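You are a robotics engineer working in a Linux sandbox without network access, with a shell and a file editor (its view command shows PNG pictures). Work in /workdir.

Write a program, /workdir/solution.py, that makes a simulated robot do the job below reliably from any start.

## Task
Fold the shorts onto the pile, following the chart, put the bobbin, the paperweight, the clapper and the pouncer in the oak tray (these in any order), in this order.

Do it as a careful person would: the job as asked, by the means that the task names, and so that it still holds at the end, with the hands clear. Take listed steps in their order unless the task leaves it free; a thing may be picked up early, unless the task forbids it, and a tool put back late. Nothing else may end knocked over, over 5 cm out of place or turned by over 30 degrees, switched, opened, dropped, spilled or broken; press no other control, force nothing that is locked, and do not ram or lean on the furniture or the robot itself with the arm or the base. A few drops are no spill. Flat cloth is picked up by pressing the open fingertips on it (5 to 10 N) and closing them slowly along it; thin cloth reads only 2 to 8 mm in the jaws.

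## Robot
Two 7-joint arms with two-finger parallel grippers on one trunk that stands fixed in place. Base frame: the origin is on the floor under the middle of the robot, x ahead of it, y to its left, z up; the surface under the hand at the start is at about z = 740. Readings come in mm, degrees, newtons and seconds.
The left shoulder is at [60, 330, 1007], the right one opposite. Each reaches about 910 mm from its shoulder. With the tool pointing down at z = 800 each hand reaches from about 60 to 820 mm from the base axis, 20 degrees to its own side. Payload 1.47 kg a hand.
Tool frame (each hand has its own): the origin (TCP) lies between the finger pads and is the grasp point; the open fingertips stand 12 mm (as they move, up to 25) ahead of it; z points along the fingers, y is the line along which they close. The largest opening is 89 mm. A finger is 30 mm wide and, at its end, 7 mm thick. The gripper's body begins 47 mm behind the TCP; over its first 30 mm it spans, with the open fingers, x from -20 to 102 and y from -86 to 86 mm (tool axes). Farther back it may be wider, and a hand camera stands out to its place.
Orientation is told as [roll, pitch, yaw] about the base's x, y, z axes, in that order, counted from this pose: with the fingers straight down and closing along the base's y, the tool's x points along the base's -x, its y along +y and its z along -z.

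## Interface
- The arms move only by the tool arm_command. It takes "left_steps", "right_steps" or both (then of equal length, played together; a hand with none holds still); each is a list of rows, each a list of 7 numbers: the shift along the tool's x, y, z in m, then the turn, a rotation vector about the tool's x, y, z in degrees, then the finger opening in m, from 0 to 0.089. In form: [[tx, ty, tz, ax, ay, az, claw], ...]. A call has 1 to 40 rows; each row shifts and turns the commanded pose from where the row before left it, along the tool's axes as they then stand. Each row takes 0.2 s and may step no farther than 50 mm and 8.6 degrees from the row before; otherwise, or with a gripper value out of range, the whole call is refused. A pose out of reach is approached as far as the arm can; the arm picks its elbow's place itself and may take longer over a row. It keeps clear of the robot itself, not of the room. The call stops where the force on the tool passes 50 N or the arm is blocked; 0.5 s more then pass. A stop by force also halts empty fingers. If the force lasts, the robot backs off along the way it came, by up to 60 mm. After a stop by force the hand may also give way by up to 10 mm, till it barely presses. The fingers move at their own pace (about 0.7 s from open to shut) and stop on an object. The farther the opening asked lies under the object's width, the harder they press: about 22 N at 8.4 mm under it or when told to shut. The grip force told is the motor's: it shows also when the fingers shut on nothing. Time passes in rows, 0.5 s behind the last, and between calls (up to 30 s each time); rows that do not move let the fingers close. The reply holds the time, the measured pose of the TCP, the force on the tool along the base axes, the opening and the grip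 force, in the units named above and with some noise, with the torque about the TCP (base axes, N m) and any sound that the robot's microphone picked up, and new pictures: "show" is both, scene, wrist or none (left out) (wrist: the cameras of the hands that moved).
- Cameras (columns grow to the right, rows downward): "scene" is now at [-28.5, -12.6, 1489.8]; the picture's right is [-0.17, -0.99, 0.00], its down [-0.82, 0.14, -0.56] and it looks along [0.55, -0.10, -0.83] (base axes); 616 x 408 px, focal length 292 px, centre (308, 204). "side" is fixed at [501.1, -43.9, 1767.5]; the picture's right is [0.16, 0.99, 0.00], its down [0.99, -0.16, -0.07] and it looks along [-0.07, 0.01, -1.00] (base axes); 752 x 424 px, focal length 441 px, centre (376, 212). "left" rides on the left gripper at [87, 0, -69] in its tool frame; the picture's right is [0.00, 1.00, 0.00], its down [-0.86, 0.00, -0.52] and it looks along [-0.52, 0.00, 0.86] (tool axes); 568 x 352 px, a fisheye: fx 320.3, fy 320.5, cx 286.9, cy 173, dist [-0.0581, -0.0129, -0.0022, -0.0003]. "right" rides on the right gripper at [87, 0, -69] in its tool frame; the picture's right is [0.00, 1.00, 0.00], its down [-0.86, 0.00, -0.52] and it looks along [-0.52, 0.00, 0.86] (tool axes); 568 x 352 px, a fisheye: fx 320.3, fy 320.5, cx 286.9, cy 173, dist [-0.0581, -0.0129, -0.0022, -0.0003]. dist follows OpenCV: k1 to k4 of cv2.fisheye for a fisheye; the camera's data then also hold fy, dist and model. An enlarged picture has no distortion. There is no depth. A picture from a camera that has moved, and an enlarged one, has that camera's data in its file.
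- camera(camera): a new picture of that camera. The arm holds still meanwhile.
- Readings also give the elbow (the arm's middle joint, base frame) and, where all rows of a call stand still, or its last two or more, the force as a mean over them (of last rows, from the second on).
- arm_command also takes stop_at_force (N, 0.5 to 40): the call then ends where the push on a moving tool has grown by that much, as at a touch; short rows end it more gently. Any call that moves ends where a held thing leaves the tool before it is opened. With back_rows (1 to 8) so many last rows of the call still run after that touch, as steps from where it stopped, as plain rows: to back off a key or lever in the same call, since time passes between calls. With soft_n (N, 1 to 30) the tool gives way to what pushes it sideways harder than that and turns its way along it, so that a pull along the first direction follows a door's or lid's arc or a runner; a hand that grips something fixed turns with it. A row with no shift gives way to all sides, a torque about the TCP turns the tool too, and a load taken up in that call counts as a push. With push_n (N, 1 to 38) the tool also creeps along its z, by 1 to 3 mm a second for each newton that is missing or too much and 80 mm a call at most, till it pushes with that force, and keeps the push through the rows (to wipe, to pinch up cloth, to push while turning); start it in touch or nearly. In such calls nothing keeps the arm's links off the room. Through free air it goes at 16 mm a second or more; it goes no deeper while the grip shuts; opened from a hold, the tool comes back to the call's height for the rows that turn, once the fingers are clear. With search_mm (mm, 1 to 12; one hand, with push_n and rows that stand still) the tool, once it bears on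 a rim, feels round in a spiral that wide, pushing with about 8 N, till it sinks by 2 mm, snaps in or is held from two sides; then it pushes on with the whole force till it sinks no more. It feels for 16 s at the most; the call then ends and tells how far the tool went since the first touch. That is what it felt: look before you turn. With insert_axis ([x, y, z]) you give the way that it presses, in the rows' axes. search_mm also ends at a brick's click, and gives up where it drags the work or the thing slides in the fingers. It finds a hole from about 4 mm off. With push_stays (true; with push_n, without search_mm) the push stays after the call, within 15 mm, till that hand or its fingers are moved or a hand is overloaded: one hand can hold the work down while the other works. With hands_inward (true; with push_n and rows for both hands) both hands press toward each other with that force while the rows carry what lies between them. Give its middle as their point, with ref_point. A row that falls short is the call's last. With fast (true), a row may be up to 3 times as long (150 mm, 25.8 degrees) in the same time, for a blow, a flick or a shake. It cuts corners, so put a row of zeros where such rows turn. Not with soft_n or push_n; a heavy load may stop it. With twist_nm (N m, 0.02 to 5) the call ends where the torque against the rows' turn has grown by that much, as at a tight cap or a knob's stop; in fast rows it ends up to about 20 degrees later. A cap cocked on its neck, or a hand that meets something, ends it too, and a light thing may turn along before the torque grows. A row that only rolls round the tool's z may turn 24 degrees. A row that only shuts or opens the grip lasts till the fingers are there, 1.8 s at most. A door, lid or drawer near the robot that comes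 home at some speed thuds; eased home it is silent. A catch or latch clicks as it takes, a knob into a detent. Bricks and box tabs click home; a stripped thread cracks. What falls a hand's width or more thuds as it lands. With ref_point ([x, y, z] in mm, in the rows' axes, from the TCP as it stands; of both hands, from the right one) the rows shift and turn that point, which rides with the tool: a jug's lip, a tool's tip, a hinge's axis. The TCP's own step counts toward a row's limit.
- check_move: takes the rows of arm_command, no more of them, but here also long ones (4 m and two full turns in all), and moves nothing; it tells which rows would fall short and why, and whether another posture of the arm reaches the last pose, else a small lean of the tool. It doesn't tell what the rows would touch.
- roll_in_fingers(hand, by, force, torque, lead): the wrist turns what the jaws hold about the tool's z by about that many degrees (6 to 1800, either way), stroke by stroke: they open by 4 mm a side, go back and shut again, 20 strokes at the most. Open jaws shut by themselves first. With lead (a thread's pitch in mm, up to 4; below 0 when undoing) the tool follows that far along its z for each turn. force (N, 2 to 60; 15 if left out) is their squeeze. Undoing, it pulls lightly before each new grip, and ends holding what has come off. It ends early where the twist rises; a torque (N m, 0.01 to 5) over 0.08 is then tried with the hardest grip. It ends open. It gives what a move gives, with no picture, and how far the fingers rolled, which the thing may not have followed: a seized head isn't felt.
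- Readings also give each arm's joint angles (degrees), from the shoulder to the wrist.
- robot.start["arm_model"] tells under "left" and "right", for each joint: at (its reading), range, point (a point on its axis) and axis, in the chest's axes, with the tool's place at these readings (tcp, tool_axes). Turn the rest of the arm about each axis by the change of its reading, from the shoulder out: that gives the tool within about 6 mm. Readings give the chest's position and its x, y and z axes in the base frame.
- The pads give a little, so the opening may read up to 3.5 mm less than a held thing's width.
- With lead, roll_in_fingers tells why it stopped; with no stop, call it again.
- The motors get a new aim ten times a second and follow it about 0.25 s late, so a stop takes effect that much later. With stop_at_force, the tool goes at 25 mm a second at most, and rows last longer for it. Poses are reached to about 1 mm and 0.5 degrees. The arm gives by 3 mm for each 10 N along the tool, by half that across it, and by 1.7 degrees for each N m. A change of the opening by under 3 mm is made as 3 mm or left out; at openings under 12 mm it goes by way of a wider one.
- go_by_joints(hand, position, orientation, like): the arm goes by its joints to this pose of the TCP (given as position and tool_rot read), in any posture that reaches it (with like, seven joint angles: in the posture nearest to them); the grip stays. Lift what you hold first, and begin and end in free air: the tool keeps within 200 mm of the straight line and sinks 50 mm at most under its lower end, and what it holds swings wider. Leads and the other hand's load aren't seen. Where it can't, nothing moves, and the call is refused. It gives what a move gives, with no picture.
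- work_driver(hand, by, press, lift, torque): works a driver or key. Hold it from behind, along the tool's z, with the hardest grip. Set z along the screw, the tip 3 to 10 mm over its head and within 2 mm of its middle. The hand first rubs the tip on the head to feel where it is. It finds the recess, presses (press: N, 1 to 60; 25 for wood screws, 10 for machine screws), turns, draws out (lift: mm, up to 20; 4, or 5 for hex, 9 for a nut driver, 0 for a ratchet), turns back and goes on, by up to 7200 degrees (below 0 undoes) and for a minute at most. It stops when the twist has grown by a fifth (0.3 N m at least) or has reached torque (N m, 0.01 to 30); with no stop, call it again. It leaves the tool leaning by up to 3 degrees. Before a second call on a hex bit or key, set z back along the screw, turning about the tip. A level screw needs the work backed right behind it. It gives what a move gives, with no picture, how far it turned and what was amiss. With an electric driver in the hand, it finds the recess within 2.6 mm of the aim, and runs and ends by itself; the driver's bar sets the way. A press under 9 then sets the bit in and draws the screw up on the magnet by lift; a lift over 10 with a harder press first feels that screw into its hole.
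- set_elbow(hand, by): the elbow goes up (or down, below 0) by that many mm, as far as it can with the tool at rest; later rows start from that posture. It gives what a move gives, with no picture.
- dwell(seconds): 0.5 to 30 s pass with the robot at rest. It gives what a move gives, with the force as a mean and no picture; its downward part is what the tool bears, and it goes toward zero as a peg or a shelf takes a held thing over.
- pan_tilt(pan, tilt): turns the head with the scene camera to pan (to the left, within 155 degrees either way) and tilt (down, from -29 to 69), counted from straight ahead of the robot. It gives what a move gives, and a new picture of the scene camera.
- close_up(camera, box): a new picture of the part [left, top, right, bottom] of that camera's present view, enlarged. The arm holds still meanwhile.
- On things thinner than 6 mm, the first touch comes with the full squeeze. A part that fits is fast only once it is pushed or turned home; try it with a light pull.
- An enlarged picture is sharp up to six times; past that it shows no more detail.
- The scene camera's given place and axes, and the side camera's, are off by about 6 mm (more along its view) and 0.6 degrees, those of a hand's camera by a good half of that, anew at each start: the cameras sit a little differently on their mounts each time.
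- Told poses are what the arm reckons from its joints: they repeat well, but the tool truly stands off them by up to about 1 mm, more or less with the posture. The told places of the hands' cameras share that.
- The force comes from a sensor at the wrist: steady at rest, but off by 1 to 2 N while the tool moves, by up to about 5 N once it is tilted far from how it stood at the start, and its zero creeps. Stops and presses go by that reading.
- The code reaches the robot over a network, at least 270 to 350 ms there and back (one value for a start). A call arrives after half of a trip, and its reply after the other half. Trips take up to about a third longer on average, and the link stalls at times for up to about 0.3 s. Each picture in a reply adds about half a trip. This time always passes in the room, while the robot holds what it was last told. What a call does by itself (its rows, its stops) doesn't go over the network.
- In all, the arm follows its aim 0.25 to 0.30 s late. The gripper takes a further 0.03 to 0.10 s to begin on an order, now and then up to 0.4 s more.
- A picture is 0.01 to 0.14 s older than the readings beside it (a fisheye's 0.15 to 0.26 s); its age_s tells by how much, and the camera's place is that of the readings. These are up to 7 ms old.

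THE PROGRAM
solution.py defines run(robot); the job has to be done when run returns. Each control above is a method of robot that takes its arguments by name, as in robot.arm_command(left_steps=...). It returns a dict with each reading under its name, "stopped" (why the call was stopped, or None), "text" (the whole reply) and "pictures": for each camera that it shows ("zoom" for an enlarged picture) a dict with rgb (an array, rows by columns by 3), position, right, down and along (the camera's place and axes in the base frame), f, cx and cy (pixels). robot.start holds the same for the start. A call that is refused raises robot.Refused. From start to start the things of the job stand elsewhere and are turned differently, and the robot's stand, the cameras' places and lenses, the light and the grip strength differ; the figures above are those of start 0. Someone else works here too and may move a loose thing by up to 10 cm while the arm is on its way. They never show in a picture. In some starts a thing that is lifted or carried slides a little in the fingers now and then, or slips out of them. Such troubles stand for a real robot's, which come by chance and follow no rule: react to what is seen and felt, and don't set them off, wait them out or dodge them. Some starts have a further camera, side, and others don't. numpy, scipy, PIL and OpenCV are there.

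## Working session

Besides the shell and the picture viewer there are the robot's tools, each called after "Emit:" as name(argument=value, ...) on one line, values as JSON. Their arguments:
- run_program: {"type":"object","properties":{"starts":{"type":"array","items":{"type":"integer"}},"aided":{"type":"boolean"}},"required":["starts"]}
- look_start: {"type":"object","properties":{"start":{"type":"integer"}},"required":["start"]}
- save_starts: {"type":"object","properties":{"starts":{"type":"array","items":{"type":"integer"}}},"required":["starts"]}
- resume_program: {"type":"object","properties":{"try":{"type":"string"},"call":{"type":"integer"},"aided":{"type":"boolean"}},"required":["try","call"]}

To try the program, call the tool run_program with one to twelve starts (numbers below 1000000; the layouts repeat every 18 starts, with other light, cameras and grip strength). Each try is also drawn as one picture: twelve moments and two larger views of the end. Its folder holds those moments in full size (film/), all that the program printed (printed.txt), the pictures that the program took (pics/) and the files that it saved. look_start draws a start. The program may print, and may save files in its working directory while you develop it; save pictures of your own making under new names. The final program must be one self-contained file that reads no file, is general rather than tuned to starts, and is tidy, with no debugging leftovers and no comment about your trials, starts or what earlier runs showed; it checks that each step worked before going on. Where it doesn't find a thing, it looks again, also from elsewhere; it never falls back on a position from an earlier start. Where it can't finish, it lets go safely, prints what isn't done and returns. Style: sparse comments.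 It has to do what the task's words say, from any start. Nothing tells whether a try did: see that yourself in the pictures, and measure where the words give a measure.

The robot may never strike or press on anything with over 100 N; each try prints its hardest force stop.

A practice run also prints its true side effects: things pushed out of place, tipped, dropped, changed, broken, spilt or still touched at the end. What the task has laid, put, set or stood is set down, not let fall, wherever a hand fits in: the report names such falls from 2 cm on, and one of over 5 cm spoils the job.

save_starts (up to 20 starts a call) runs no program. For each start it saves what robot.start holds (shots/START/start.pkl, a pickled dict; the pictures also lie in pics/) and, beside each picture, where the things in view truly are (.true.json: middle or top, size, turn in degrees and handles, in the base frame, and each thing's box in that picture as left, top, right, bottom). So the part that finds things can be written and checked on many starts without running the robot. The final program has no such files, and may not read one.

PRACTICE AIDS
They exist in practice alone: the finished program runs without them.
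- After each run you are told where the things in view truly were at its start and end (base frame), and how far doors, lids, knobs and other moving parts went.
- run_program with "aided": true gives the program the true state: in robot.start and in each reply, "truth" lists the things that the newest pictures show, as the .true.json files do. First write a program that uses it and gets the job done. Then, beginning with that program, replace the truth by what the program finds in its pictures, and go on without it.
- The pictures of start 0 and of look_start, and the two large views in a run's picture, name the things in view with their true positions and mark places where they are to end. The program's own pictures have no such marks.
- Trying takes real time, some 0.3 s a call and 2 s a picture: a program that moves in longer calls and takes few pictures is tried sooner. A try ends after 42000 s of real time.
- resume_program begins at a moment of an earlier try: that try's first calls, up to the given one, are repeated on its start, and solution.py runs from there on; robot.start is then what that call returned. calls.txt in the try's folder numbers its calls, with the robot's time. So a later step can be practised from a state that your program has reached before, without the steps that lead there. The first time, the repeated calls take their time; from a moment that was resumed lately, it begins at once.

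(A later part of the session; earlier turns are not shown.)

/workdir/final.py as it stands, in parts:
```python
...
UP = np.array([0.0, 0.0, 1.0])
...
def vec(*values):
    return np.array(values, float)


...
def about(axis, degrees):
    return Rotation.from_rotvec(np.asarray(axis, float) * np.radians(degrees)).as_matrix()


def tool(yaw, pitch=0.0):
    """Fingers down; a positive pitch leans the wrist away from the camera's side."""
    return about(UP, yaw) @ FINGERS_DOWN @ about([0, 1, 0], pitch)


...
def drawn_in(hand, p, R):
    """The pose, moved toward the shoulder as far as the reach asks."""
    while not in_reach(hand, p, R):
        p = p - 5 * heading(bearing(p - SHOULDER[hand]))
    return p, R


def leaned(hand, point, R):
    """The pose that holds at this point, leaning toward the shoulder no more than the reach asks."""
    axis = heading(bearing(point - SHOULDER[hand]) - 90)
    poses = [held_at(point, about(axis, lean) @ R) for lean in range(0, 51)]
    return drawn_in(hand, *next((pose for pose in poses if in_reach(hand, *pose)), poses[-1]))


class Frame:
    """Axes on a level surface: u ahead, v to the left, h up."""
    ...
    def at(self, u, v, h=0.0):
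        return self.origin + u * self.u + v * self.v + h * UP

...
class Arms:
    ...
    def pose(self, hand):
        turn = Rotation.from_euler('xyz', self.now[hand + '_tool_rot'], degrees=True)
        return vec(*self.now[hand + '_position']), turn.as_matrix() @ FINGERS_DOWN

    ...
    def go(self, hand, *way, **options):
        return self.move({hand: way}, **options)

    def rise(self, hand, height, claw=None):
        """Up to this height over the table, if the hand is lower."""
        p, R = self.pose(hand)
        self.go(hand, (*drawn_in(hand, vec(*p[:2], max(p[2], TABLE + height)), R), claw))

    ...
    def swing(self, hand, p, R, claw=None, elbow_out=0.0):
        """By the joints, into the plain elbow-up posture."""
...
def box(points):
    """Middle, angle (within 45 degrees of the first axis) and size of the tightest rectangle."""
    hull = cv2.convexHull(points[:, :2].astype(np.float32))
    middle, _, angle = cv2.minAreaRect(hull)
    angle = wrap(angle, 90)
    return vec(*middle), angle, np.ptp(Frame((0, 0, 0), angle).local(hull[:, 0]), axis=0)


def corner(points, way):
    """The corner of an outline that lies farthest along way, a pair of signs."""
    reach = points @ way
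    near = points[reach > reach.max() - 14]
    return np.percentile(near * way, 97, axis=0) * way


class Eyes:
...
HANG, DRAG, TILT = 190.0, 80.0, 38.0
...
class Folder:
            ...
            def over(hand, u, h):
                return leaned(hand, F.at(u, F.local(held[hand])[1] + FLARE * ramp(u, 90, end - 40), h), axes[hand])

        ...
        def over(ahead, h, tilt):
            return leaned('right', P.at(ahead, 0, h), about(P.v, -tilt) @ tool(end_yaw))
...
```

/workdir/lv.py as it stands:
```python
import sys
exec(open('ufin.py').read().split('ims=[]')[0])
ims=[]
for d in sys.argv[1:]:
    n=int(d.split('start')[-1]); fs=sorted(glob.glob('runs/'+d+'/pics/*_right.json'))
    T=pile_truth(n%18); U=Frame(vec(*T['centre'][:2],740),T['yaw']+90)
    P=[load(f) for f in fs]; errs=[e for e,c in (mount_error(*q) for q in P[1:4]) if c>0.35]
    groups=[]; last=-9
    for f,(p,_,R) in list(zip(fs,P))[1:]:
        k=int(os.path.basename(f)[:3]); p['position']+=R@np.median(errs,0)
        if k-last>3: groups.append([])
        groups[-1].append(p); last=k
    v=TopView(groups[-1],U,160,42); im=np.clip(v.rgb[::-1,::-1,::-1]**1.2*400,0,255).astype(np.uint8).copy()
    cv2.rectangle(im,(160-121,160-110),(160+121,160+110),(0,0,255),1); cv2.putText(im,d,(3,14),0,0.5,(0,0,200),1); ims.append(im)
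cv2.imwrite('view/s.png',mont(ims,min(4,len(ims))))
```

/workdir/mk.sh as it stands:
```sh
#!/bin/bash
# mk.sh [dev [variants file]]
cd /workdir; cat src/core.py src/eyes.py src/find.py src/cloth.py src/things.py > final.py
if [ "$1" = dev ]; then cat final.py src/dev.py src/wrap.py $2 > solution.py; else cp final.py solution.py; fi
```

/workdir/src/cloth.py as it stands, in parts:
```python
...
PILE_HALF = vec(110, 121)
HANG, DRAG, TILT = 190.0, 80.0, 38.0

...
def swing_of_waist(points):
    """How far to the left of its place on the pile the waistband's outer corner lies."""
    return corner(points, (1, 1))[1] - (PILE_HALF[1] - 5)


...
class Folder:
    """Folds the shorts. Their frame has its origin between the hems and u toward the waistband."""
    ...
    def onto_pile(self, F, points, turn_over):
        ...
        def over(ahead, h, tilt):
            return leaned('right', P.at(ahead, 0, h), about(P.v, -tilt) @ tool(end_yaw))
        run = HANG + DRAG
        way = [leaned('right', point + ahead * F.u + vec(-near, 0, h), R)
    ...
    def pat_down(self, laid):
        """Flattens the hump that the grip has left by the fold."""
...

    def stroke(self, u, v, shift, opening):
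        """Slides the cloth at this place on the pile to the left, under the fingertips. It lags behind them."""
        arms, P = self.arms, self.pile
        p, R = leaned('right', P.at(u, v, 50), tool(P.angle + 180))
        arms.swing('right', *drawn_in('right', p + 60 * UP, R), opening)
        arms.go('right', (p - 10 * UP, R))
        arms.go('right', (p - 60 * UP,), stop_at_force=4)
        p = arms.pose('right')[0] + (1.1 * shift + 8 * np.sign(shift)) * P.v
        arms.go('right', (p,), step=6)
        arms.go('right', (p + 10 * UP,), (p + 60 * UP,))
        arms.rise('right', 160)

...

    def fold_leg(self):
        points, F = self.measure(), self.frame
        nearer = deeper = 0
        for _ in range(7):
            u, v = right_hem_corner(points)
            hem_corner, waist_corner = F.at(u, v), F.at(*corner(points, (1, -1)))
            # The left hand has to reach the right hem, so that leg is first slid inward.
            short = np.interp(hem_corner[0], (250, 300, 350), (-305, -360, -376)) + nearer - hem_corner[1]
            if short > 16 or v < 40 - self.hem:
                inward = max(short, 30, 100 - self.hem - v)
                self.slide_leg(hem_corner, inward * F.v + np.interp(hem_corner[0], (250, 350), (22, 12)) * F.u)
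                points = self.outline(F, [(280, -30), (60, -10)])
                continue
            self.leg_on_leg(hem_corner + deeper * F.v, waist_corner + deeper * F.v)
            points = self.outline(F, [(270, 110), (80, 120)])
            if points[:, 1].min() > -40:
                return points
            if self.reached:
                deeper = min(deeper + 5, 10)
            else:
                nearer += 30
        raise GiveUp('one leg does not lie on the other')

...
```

View /workdir/view/a.png

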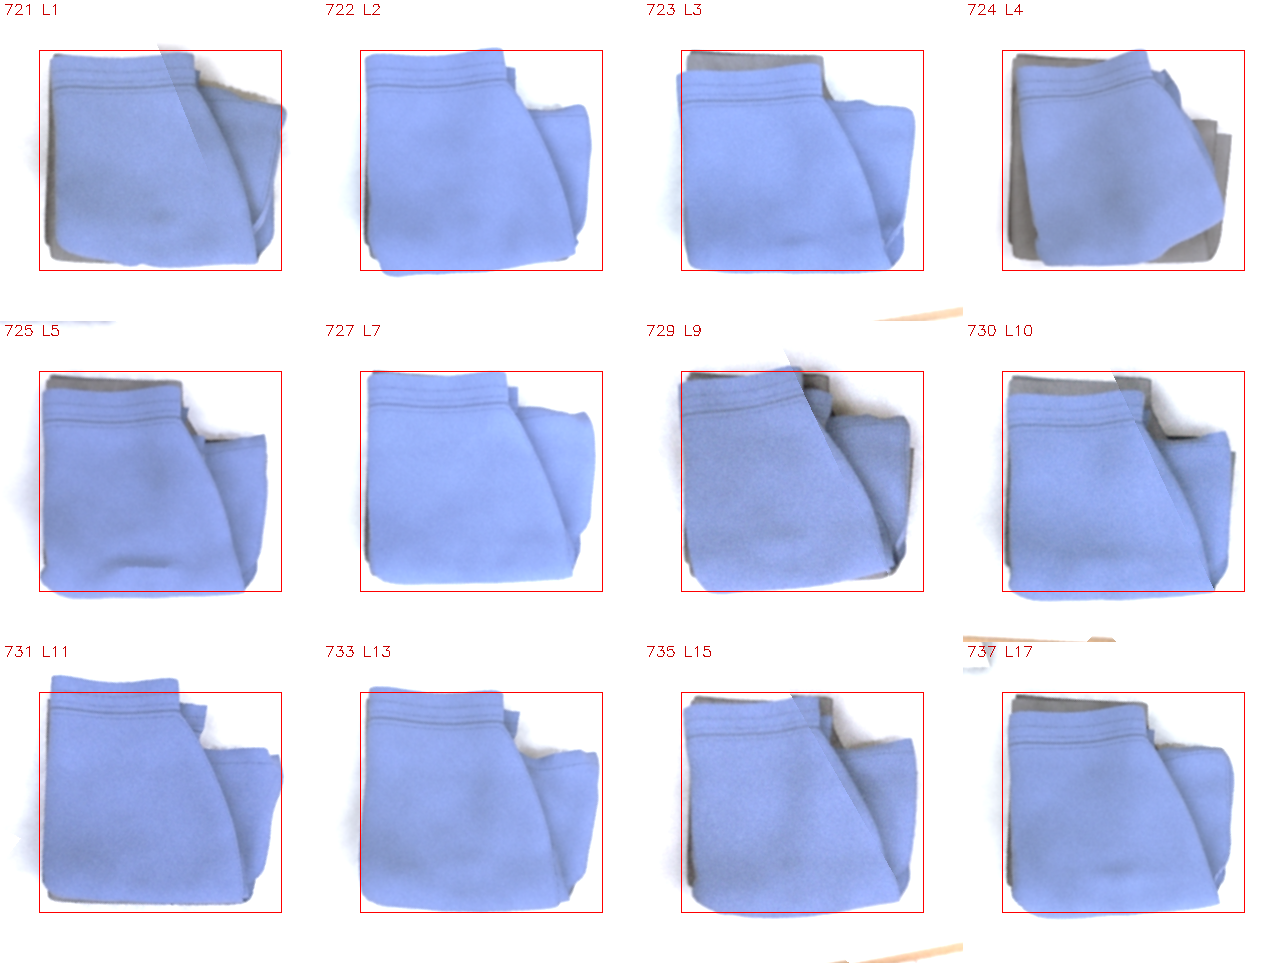

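View /workdir/view/b.png

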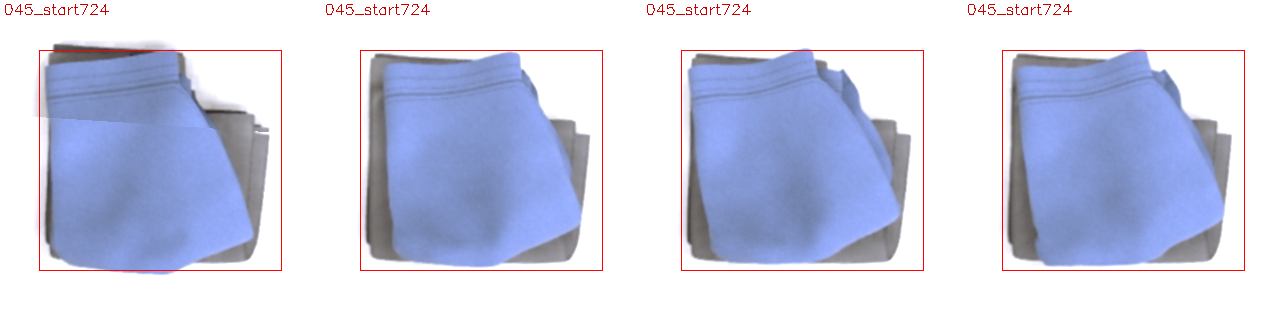

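View /workdir/view/s.png

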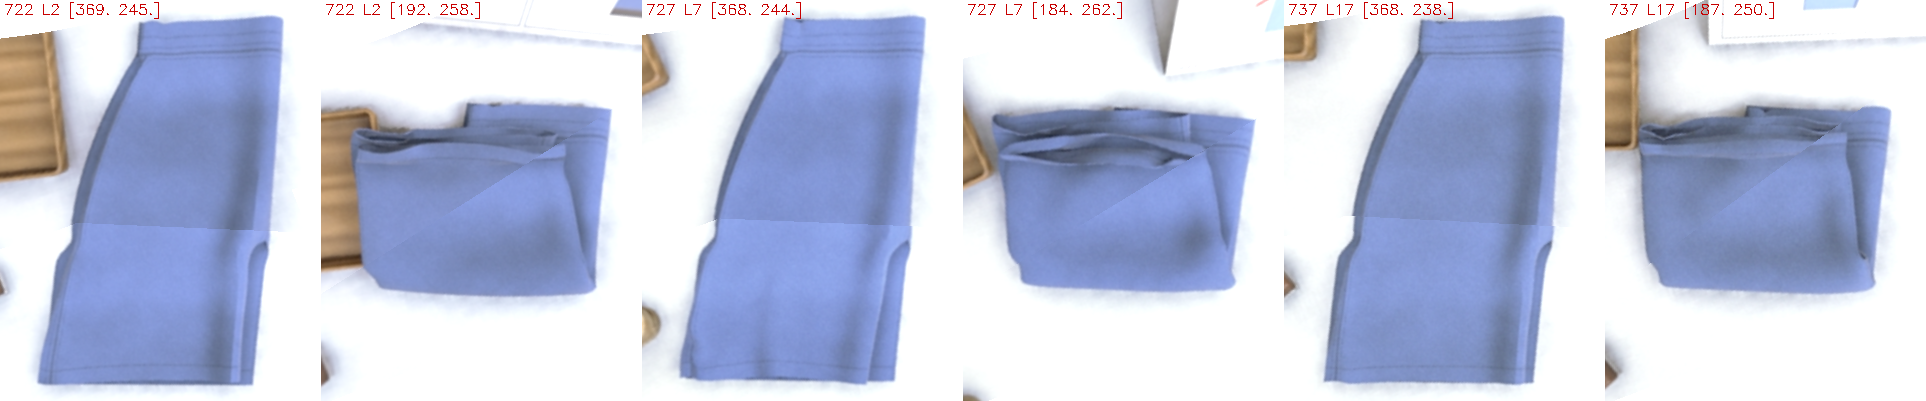

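```bash
cd /workdir; for d in runs/045_start724 runs/045_start731; do head -85 $d/calls.txt | awk '{printf "%s%s ",$1,substr($4,1,1)}'; echo; done; cat >> src/v6.py <<'E'
def aside(most, side):
    def lay(over):
        start = over(270, HANG + 45, 0, most, side)
        return start, [over(270, HANG - 5, 0, most, side), over(225, HANG - 30, TILT / 4, most, side), over(135, HANG / 2, 0.7 * TILT, most + 10, side / 3), over(35, 36, TILT), over(0, 20, TILT)]
    return lay
E
(cat final.py src/v6.py; echo "LAY=aside(33,-20)") > solution.py
```

```text
1a 2g 3c 4g 5c 6c 7g 8c 9g 10c 11a 12g 13a 14a 15a 16a 17g 18c 19g 20c 21g 22c 23g 24g 25a 26a 27a 28a 29a 30a 31g 32a 33g 34c 35g 36c 37a 38g 39a 40g 41a 42a 43a 44a 45a 46a 47a 48g 49a 50g 51c 52g 53c 54g 55c 56g 57a 58a 59a 60a 61a 62a 63a 64g 65c 66g 67c 68g 69a 70a 71a 72a 73a 74a 75g 76c 77a 78g 79a 80a 81a 82a 83a 84a 85g 
1a 2g 3c 4g 5c 6c 7g 8c 9g 10c 11g 12c 13a 14g 15a 16a 17a 18a 19g 20c 21g 22c 23g 24g 25a 26a 27a 28a 29a 30a 31g 32a 33g 34c 35g 36c 37a 38g 39a 40g 41a 42a 43a 44a 45a 46a 47a 48g 49a 50g 51c 52g 53c 54g 55c 56g 57a 58a 59a 60a 61a 62a 63g 64c 65g 66c 67a 68g 69a 70a 71a 72a 73a 74a 75g 76c 77a 78g 79a 80a 81a 82a 83a 84a 85a 
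```

Emit:
resume_program(try="runs/045_start724", call=48)

```text
start 724: the program ran to its end; ended at 150 s after 19 calls; force stops 0; side effects: none; picture: runs/046_start724/film.png
truly, at the start (base frame, mm): blue shorts middle [584.0, -250.0, 743.0], its own corners (two of the hem, then the upper outer ends) [[403.0, -10.0, 748.0], [403.0, -490.0, 748.0], [767.0, -397.0, 748.0], [766.0, -105.0, 752.0]], the middle of its top edge [767.0, -250.0, 742.0], 100% lying open; bobbin middle [463.0, 47.0, 760.0], turned -86.0 degrees; hem tray top [742.0, 126.0, 744.0], turned -79.0 degrees; paperweight middle [511.0, 117.0, 758.0], turned 116.0 degrees; clapper middle [550.0, 228.0, 756.0], turned -106.0 degrees; pouncer middle [555.0, 22.0, 753.0], turned -65.0 degrees; oak tray middle [742.0, 126.0, 752.0], turned -79.0 degrees
truly, at the end (base frame, mm): blue shorts middle [699.0, -655.0, 784.0], its own corners (two of the hem, then the upper outer ends) [[711.0, -749.0, 778.0], [708.0, -793.0, 766.0], [764.0, -734.0, 772.0], [792.0, -738.0, 791.0]], the middle of its top edge [823.0, -635.0, 772.0], 30% lying open; bobbin middle [463.0, 47.0, 760.0], turned -86.0 degrees; hem tray top [742.0, 126.0, 744.0], turned -79.0 degrees; paperweight middle [511.0, 117.0, 758.0], turned 116.0 degrees; clapper middle [550.0, 228.0, 756.0], turned -106.0 degrees; pouncer middle [555.0, 22.0, 753.0], turned -65.0 degrees; folded grey shorts middle [706.0, -669.0, 763.0], turned -120.0 degrees; folded grey shorts middle [717.0, -648.0, 747.0], turned -123.0 degrees; oak tray middle [742.0, 126.0, 752.0], turned -79.0 degrees
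[(82.0, -7.0, 235, 33), (92.0, -7.0, 185, 33), (97.0, -7.0, 160, 32), (56.0, 5.0, 95, 27), (-44.0, 8.0, 36, 38), (-79.0, 7.0, 20, 38)]
True
True
swing -14.0 [-4.  6.] [  1. -14.] [225. 222.] 3.0
```

Emit:
resume_program(try="runs/034_start364", call=50)

```text
start 364: the program ran to its end; ended at 152 s after 19 calls; force stops 0; side effects: none; picture: runs/047_start364/film.png
truly, at the start (base frame, mm): blue shorts middle [584.0, -250.0, 743.0], its own corners (two of the hem, then the upper outer ends) [[403.0, -10.0, 748.0], [403.0, -490.0, 748.0], [767.0, -398.0, 748.0], [766.0, -105.0, 752.0]], the middle of its top edge [767.0, -250.0, 742.0], 100% lying open; bobbin middle [463.0, 47.0, 760.0], turned -86.0 degrees; hem tray top [743.0, 126.0, 744.0], turned -79.0 degrees; paperweight middle [511.0, 117.0, 758.0], turned 116.0 degrees; clapper middle [550.0, 228.0, 756.0], turned -106.0 degrees; pouncer middle [555.0, 22.0, 753.0], turned -65.0 degrees; oak tray middle [743.0, 126.0, 752.0], turned -79.0 degrees; folding chart middle [936.0, -237.0, 873.0], turned -98.0 degrees
truly, at the end (base frame, mm): blue shorts middle [697.0, -651.0, 783.0], its own corners (two of the hem, then the upper outer ends) [[699.0, -756.0, 772.0], [715.0, -766.0, 772.0], [767.0, -729.0, 772.0], [785.0, -728.0, 788.0]], the middle of its top edge [829.0, -618.0, 772.0], 30% lying open; bobbin middle [463.0, 47.0, 760.0], turned -86.0 degrees; hem tray top [743.0, 126.0, 744.0], turned -79.0 degrees; paperweight middle [511.0, 117.0, 758.0], turned 116.0 degrees; clapper middle [550.0, 228.0, 756.0], turned -106.0 degrees; pouncer middle [555.0, 22.0, 753.0], turned -65.0 degrees; folded grey shorts middle [706.0, -670.0, 763.0], turned -120.0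 degrees; folded grey shorts middle [717.0, -648.0, 747.0], turned -123.0 degrees; oak tray middle [743.0, 126.0, 752.0], turned -79.0 degrees
[(77.0, -8.0, 235, 33), (92.0, -7.0, 185, 33), (92.0, -7.0, 160, 32), (56.0, 5.0, 95, 27), (-44.0, 8.0, 36, 38), (-79.0, 7.0, 20, 38)]
True
True
swing -1.0 [-4.  6.] [-10.  -5.] [214. 231.] 5.0
```

Emit:
resume_program(try="runs/035_start557", call=48)

```text
start 557: the program ran to its end; ended at 152 s after 18 calls; force stops 0; side effects: none; picture: runs/048_start557/film.png
truly, at the start (base frame, mm): blue shorts middle [584.0, -250.0, 743.0], its own corners (two of the hem, then the upper outer ends) [[403.0, -10.0, 748.0], [403.0, -490.0, 748.0], [767.0, -397.0, 748.0], [766.0, -105.0, 752.0]], the middle of its top edge [767.0, -250.0, 742.0], 100% lying open; bobbin middle [580.0, 242.0, 760.0], turned -87.0 degrees; hem tray top [799.0, 97.0, 744.0], turned -89.0 degrees; paperweight middle [536.0, 143.0, 758.0], turned -105.0 degrees; clapper middle [420.0, 171.0, 756.0], turned -97.0 degrees; pouncer middle [505.0, 46.0, 753.0], turned 131.0 degrees
truly, at the end (base frame, mm): blue shorts middle [704.0, -639.0, 783.0], its own corners (two of the hem, then the upper outer ends) [[730.0, -722.0, 772.0], [766.0, -742.0, 759.0], [803.0, -692.0, 765.0], [826.0, -675.0, 781.0]], the middle of its top edge [823.0, -554.0, 773.0], 31% lying open; bobbin middle [580.0, 242.0, 760.0], turned -87.0 degrees; hem tray top [799.0, 97.0, 744.0], turned -89.0 degrees; paperweight middle [536.0, 143.0, 758.0], turned -105.0 degrees; clapper middle [420.0, 171.0, 756.0], turned -97.0 degrees; pouncer middle [505.0, 46.0, 753.0], turned 131.0 degrees; folded grey shorts middle [705.0, -643.0, 763.0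], turned -88.0 degrees; folded grey shorts middle [702.0, -643.0, 747.0], turned -91.0 degrees; folding chart middle [938.0, -274.0, 873.0], turned -87.0 degrees
[(97.0, -7.0, 235, 29), (112.0, -6.0, 185, 29), (112.0, -6.0, 160, 30), (56.0, 5.0, 95, 27), (-44.0, 8.0, 36, 38), (-79.0, 7.0, 20, 38)]
True
True
swing -24.0 [2. 1.] [ 10. -18.] [228. 223.] -1.0
```

```bash
cd /workdir; python3 lv.py 046_start724 047_start364 048_start557
```

```text
(no output)
```

View /workdir/view/s.png

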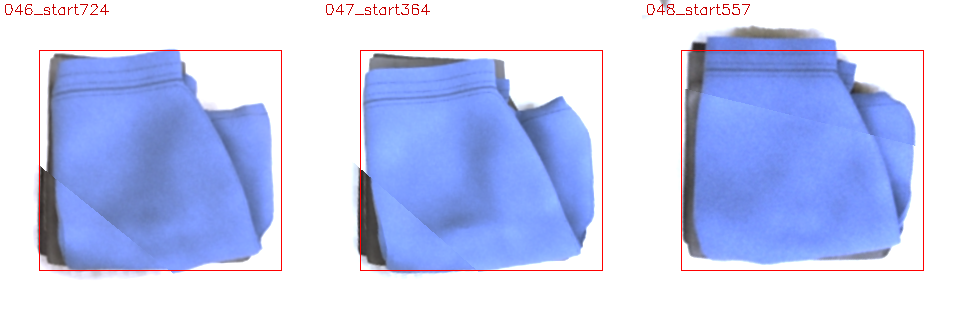

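```bash
cd /workdir; python3 - <<'E'
s=open('src/cloth.py').read()
s=s.replace("HANG, DRAG, TILT = 190.0, 80.0, 38.0","HANG, DRAG, TILT, LEAN = 190.0, 80.0, 38.0, 33.5")
s=s.replace("""            return leaned('right', P.at(ahead, 0, h), about(P.v, -tilt) @ tool(end_yaw))
""","""            # From a hand that leans far the shorts hang like a tent, so at a far pile the run is cut short.
            for cut in np.arange(0, ahead + 1, 5):
                p, R = leaned('right', P.at(ahead - cut, -cut / 8, h), about(P.v, -tilt) @ tool(end_yaw))
                if np.degrees(np.arccos(min(-R[2, 2], 1))) < max(LEAN, tilt + 12):
                    break
            return p, R
""")
a=s.index("    def stroke("); b=s.index("    def fold_leg")
s=s[:a]+'''    def stroke(self, place, shift, opening):
        """Slides the cloth at this place on the pile under the fingertips. It lags behind them."""
        arms, P = self.arms, self.pile
        p, R = leaned('right', P.at(*place, 50), tool(P.angle + 180))
        arms.swing('right', *drawn_in('right', p + 60 * UP, R), opening)
        arms.go('right', (p - 10 * UP, R))
        arms.go('right', (p - 60 * UP,), stop_at_force=4)
        p = arms.pose('right')[0] + (P.at(*shift) - P.origin) * (1.1 + 8 / np.hypot(*shift))
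        arms.go('right', (p,), step=6)
        arms.go('right', (p + 10 * UP,), (p + 60 * UP,))
        arms.rise('right', 160)
        return self.outline(P, [(0, 0)])

    def square_up(self, laid):
        """Strokes the waistband end and the legs' edge to their places. Gives the shorts' points."""
        for _ in range(2):
            if not -14 < swing_of_waist(laid) < 17:
                laid = self.stroke(corner(laid, (1, 1)) - (28, 55), (0, -swing_of_waist(laid)), 20)
        overhang = laid[:, 0].max() - PILE_HALF[0]
        if overhang > 9:
            laid = self.stroke((laid[:, 0].min() + 60, laid[:, 1].max() - 90), (2 - overhang, 0), 20)
        edge = laid[:, 1].min()
        if np.ptp(laid[:, 1]) < 2 * PILE_HALF[1] - 15 and edge > 8 - PILE_HALF[1]:
            u = laid[laid[:, 1] < edge + 25, 0].max() - 28
            laid = self.stroke((u, laid[np.abs(laid[:, 0] - u) < 15, 1].min() + 15), (0, -PILE_HALF[1] - edge), 0)
        return laid

'''+s[b:]
open('src/cloth.py','w').write(s)
E
./mk.sh; cat > src/v3.py <<'E'

import os
def run(robot):
    arms=Arms(robot); eyes=Eyes(arms); f=Folder(arms,eyes)
    x,y,a={11:(545,-664,-2),17:(705,-643,2),4:(706,-669,-30),13:(456,-561,4)}[int(os.getcwd().split('start')[-1])%18]
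    f.pile=Frame(vec(x,y,771),a)
    o=f.outline
    def outline(*a):
        laid=o(*a); print('swing',swing_of_waist(laid).round(),laid.min(0)+PILE_HALF,laid.max(0)-PILE_HALF,np.ptp(laid,axis=0),round(box(laid)[1])); return laid
    f.outline=outline
    f.pat_down(f.square_up(f.outline(f.pile,[(0,0)])))
    f.outline(f.pile,[(0,0)])
E
cat final.py src/v3.py > solution.py; tail -3 runs/048_start557/calls.txt
```

```text
64 148.2 s camera
65 150.8 s go_by_joints
66 151.2 s camera
```

Emit:
resume_program(try="runs/045_start731", call=74)

```text
start 731: the program ran to its end; ended at 208 s after 27 calls; force stops 0; side effects: none; picture: runs/049_start731/film.png
truly, at the start (base frame, mm): blue shorts middle [534.0, -250.0, 743.0], its own corners (two of the hem, then the upper outer ends) [[353.0, -10.0, 748.0], [353.0, -490.0, 748.0], [717.0, -398.0, 748.0], [716.0, -105.0, 752.0]], the middle of its top edge [717.0, -250.0, 742.0], 100% lying open; bobbin middle [508.0, 250.0, 760.0], turned 10.0 degrees; hem tray top [650.0, 83.0, 744.0], turned -105.0 degrees; paperweight middle [501.0, 153.0, 758.0], turned 173.0 degrees; clapper middle [395.0, 170.0, 756.0], turned 23.0 degrees; pouncer middle [391.0, 15.0, 753.0], turned -95.0 degrees; oak tray middle [650.0, 83.0, 752.0], turned -105.0 degrees
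truly, at the end (base frame, mm): blue shorts middle [537.0, -654.0, 780.0], its own corners (two of the hem, then the upper outer ends) [[568.0, -751.0, 772.0], [592.0, -786.0, 777.0], [640.0, -709.0, 770.0], [645.0, -693.0, 792.0]], the middle of its top edge [662.0, -568.0, 778.0], 32% lying open; bobbin middle [508.0, 250.0, 760.0], turned 10.0 degrees; hem tray top [650.0, 83.0, 744.0], turned -105.0 degrees; paperweight middle [501.0, 153.0, 758.0], turned 173.0 degrees; clapper middle [395.0, 170.0, 756.0], turned 23.0 degrees; pouncer middle [394.0, 31.0, 753.0], turned -117.0 degrees; folded grey shorts middle [544.0, -664.0, 763.0], turned -92.0 degrees; folded grey shorts middle [540.0, -661.0, 747.0], turned -95.0 degrees; oak tray middle [650.0, 83.0, 752.0], turned -105.0 degrees
swing -5.0 [ 9. -2.] [19. -1.] [230. 243.] -3
swing -8.0 [-1. -2.] [ 9. -3.] [230. 241.] -5
swing -9.0 [-1. -3.] [ 9. -4.] [230. 241.] -5
```

Emit:
resume_program(try="runs/048_start557", call=62)

```text
start 557: the program ran to its end; ended at 236 s after 51 calls; force stops 0; side effects: none; picture: runs/050_start557/film.png
truly, at the start (base frame, mm): blue shorts middle [584.0, -250.0, 743.0], its own corners (two of the hem, then the upper outer ends) [[403.0, -10.0, 748.0], [403.0, -490.0, 748.0], [767.0, -397.0, 748.0], [766.0, -105.0, 752.0]], the middle of its top edge [767.0, -250.0, 742.0], 100% lying open; bobbin middle [580.0, 242.0, 760.0], turned -87.0 degrees; hem tray top [799.0, 97.0, 744.0], turned -89.0 degrees; paperweight middle [536.0, 143.0, 758.0], turned -105.0 degrees; clapper middle [420.0, 171.0, 756.0], turned -97.0 degrees; pouncer middle [505.0, 46.0, 753.0], turned 131.0 degrees
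truly, at the end (base frame, mm): blue shorts middle [697.0, -640.0, 781.0], its own corners (two of the hem, then the upper outer ends) [[729.0, -724.0, 772.0], [764.0, -752.0, 755.0], [804.0, -688.0, 768.0], [812.0, -667.0, 787.0]], the middle of its top edge [807.0, -547.0, 774.0], 31% lying open; bobbin middle [580.0, 242.0, 760.0], turned -87.0 degrees; hem tray top [799.0, 97.0, 744.0], turned -89.0 degrees; paperweight middle [536.0, 143.0, 758.0], turned -105.0 degrees; clapper middle [420.0, 171.0, 756.0], turned -97.0 degrees; pouncer middle [505.0, 46.0, 753.0], turned 131.0 degrees; folded grey shorts middle [705.0, -643.0, 763.0], turned -88.0 degrees; folded grey shorts middle [702.0, -643.0, 747.0], turned -91.0 degrees
swing -18.0 [7. 8.] [ 16. -11.] [229. 223.] -1
swing -6.0 [9. 9.] [20. -7.] [231. 226.] 0
swing -9.0 [0. 9.] [  2. -10.] [222. 223.] -1
swing -11.0 [1. 1.] [  2. -11.] [221. 230.] 0
swing -11.0 [1. 2.] [  2. -12.] [221. 228.] 0
```

```bash
cd /workdir; ./mk.sh; python3 lv.py 049_start731 050_start557
```

```text
(no output)
```

View /workdir/view/s.png

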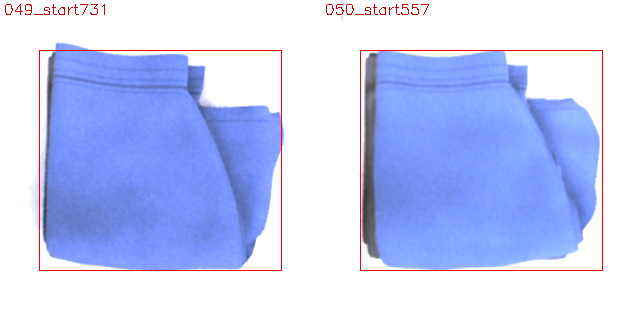

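```bash
cd /workdir; ./mk.sh dev src/empty.py; timeout 550 python3 tf.py 2>&1 | tail -30 | cut -c1-160; ./mk.sh; cp final.py final_051.py; awk 'length>120' solution.py; python3 -m pyflakes solution.py 2>/dev/null; cmp final.py solution.py
```

```text
0 [ 303. -200.] t 351 calls 165 gap 149 39 y 372 28 J7 157 [] 
1 [ 253. -250.] t 352 calls 165 gap 149 39 y 373 29 J7 161 [] 
2 [ 403. -250.] t 350 calls 165 gap 149 39 y 353 88 J7 155 [] 
3 [ 253. -250.] t 352 calls 165 gap 149 39 y 382 131 J7 161 [] 
4 [ 403. -250.] t 352 calls 166 gap 149 39 y 353 89 J7 152 [] 
5 [ 253. -200.] t 352 calls 165 gap 149 39 y 396 28 J7 159 [] 
6 [ 303. -100.] t 350 calls 165 gap 149 39 y 402 131 J7 157 [] 
7 [ 403. -250.] t 351 calls 165 gap 149 39 y 354 88 J7 151 [] 
8 [ 353. -250.] t 351 calls 165 gap 149 39 y 353 88 J7 148 [] 
9 [ 403. -250.] t 350 calls 165 gap 149 39 y 356 97 J7 149 [] 
10 [ 253. -250.] t 351 calls 165 gap 149 39 y 380 148 J7 161 [] 
11 [ 353. -250.] t 351 calls 165 gap 149 39 y 359 97 J7 157 [] 
12 [ 303. -150.] t 351 calls 165 gap 149 39 y 384 28 J7 152 [] 
13 [ 253. -150.] t 354 calls 165 gap 149 39 y 411 28 J7 157 [] 
14 [ 353. -250.] t 350 calls 165 gap 149 39 y 354 88 J7 154 [] 
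15 [ 303. -300.] t 352 calls 165 gap 149 39 y 363 97 J7 167 [] 
16 [ 303. -250.] t 351 calls 165 gap 149 39 y 364 148 J7 155 [] 
17 [ 403. -250.] t 351 calls 165 gap 149 39 y 354 88 J7 154 [] 
```

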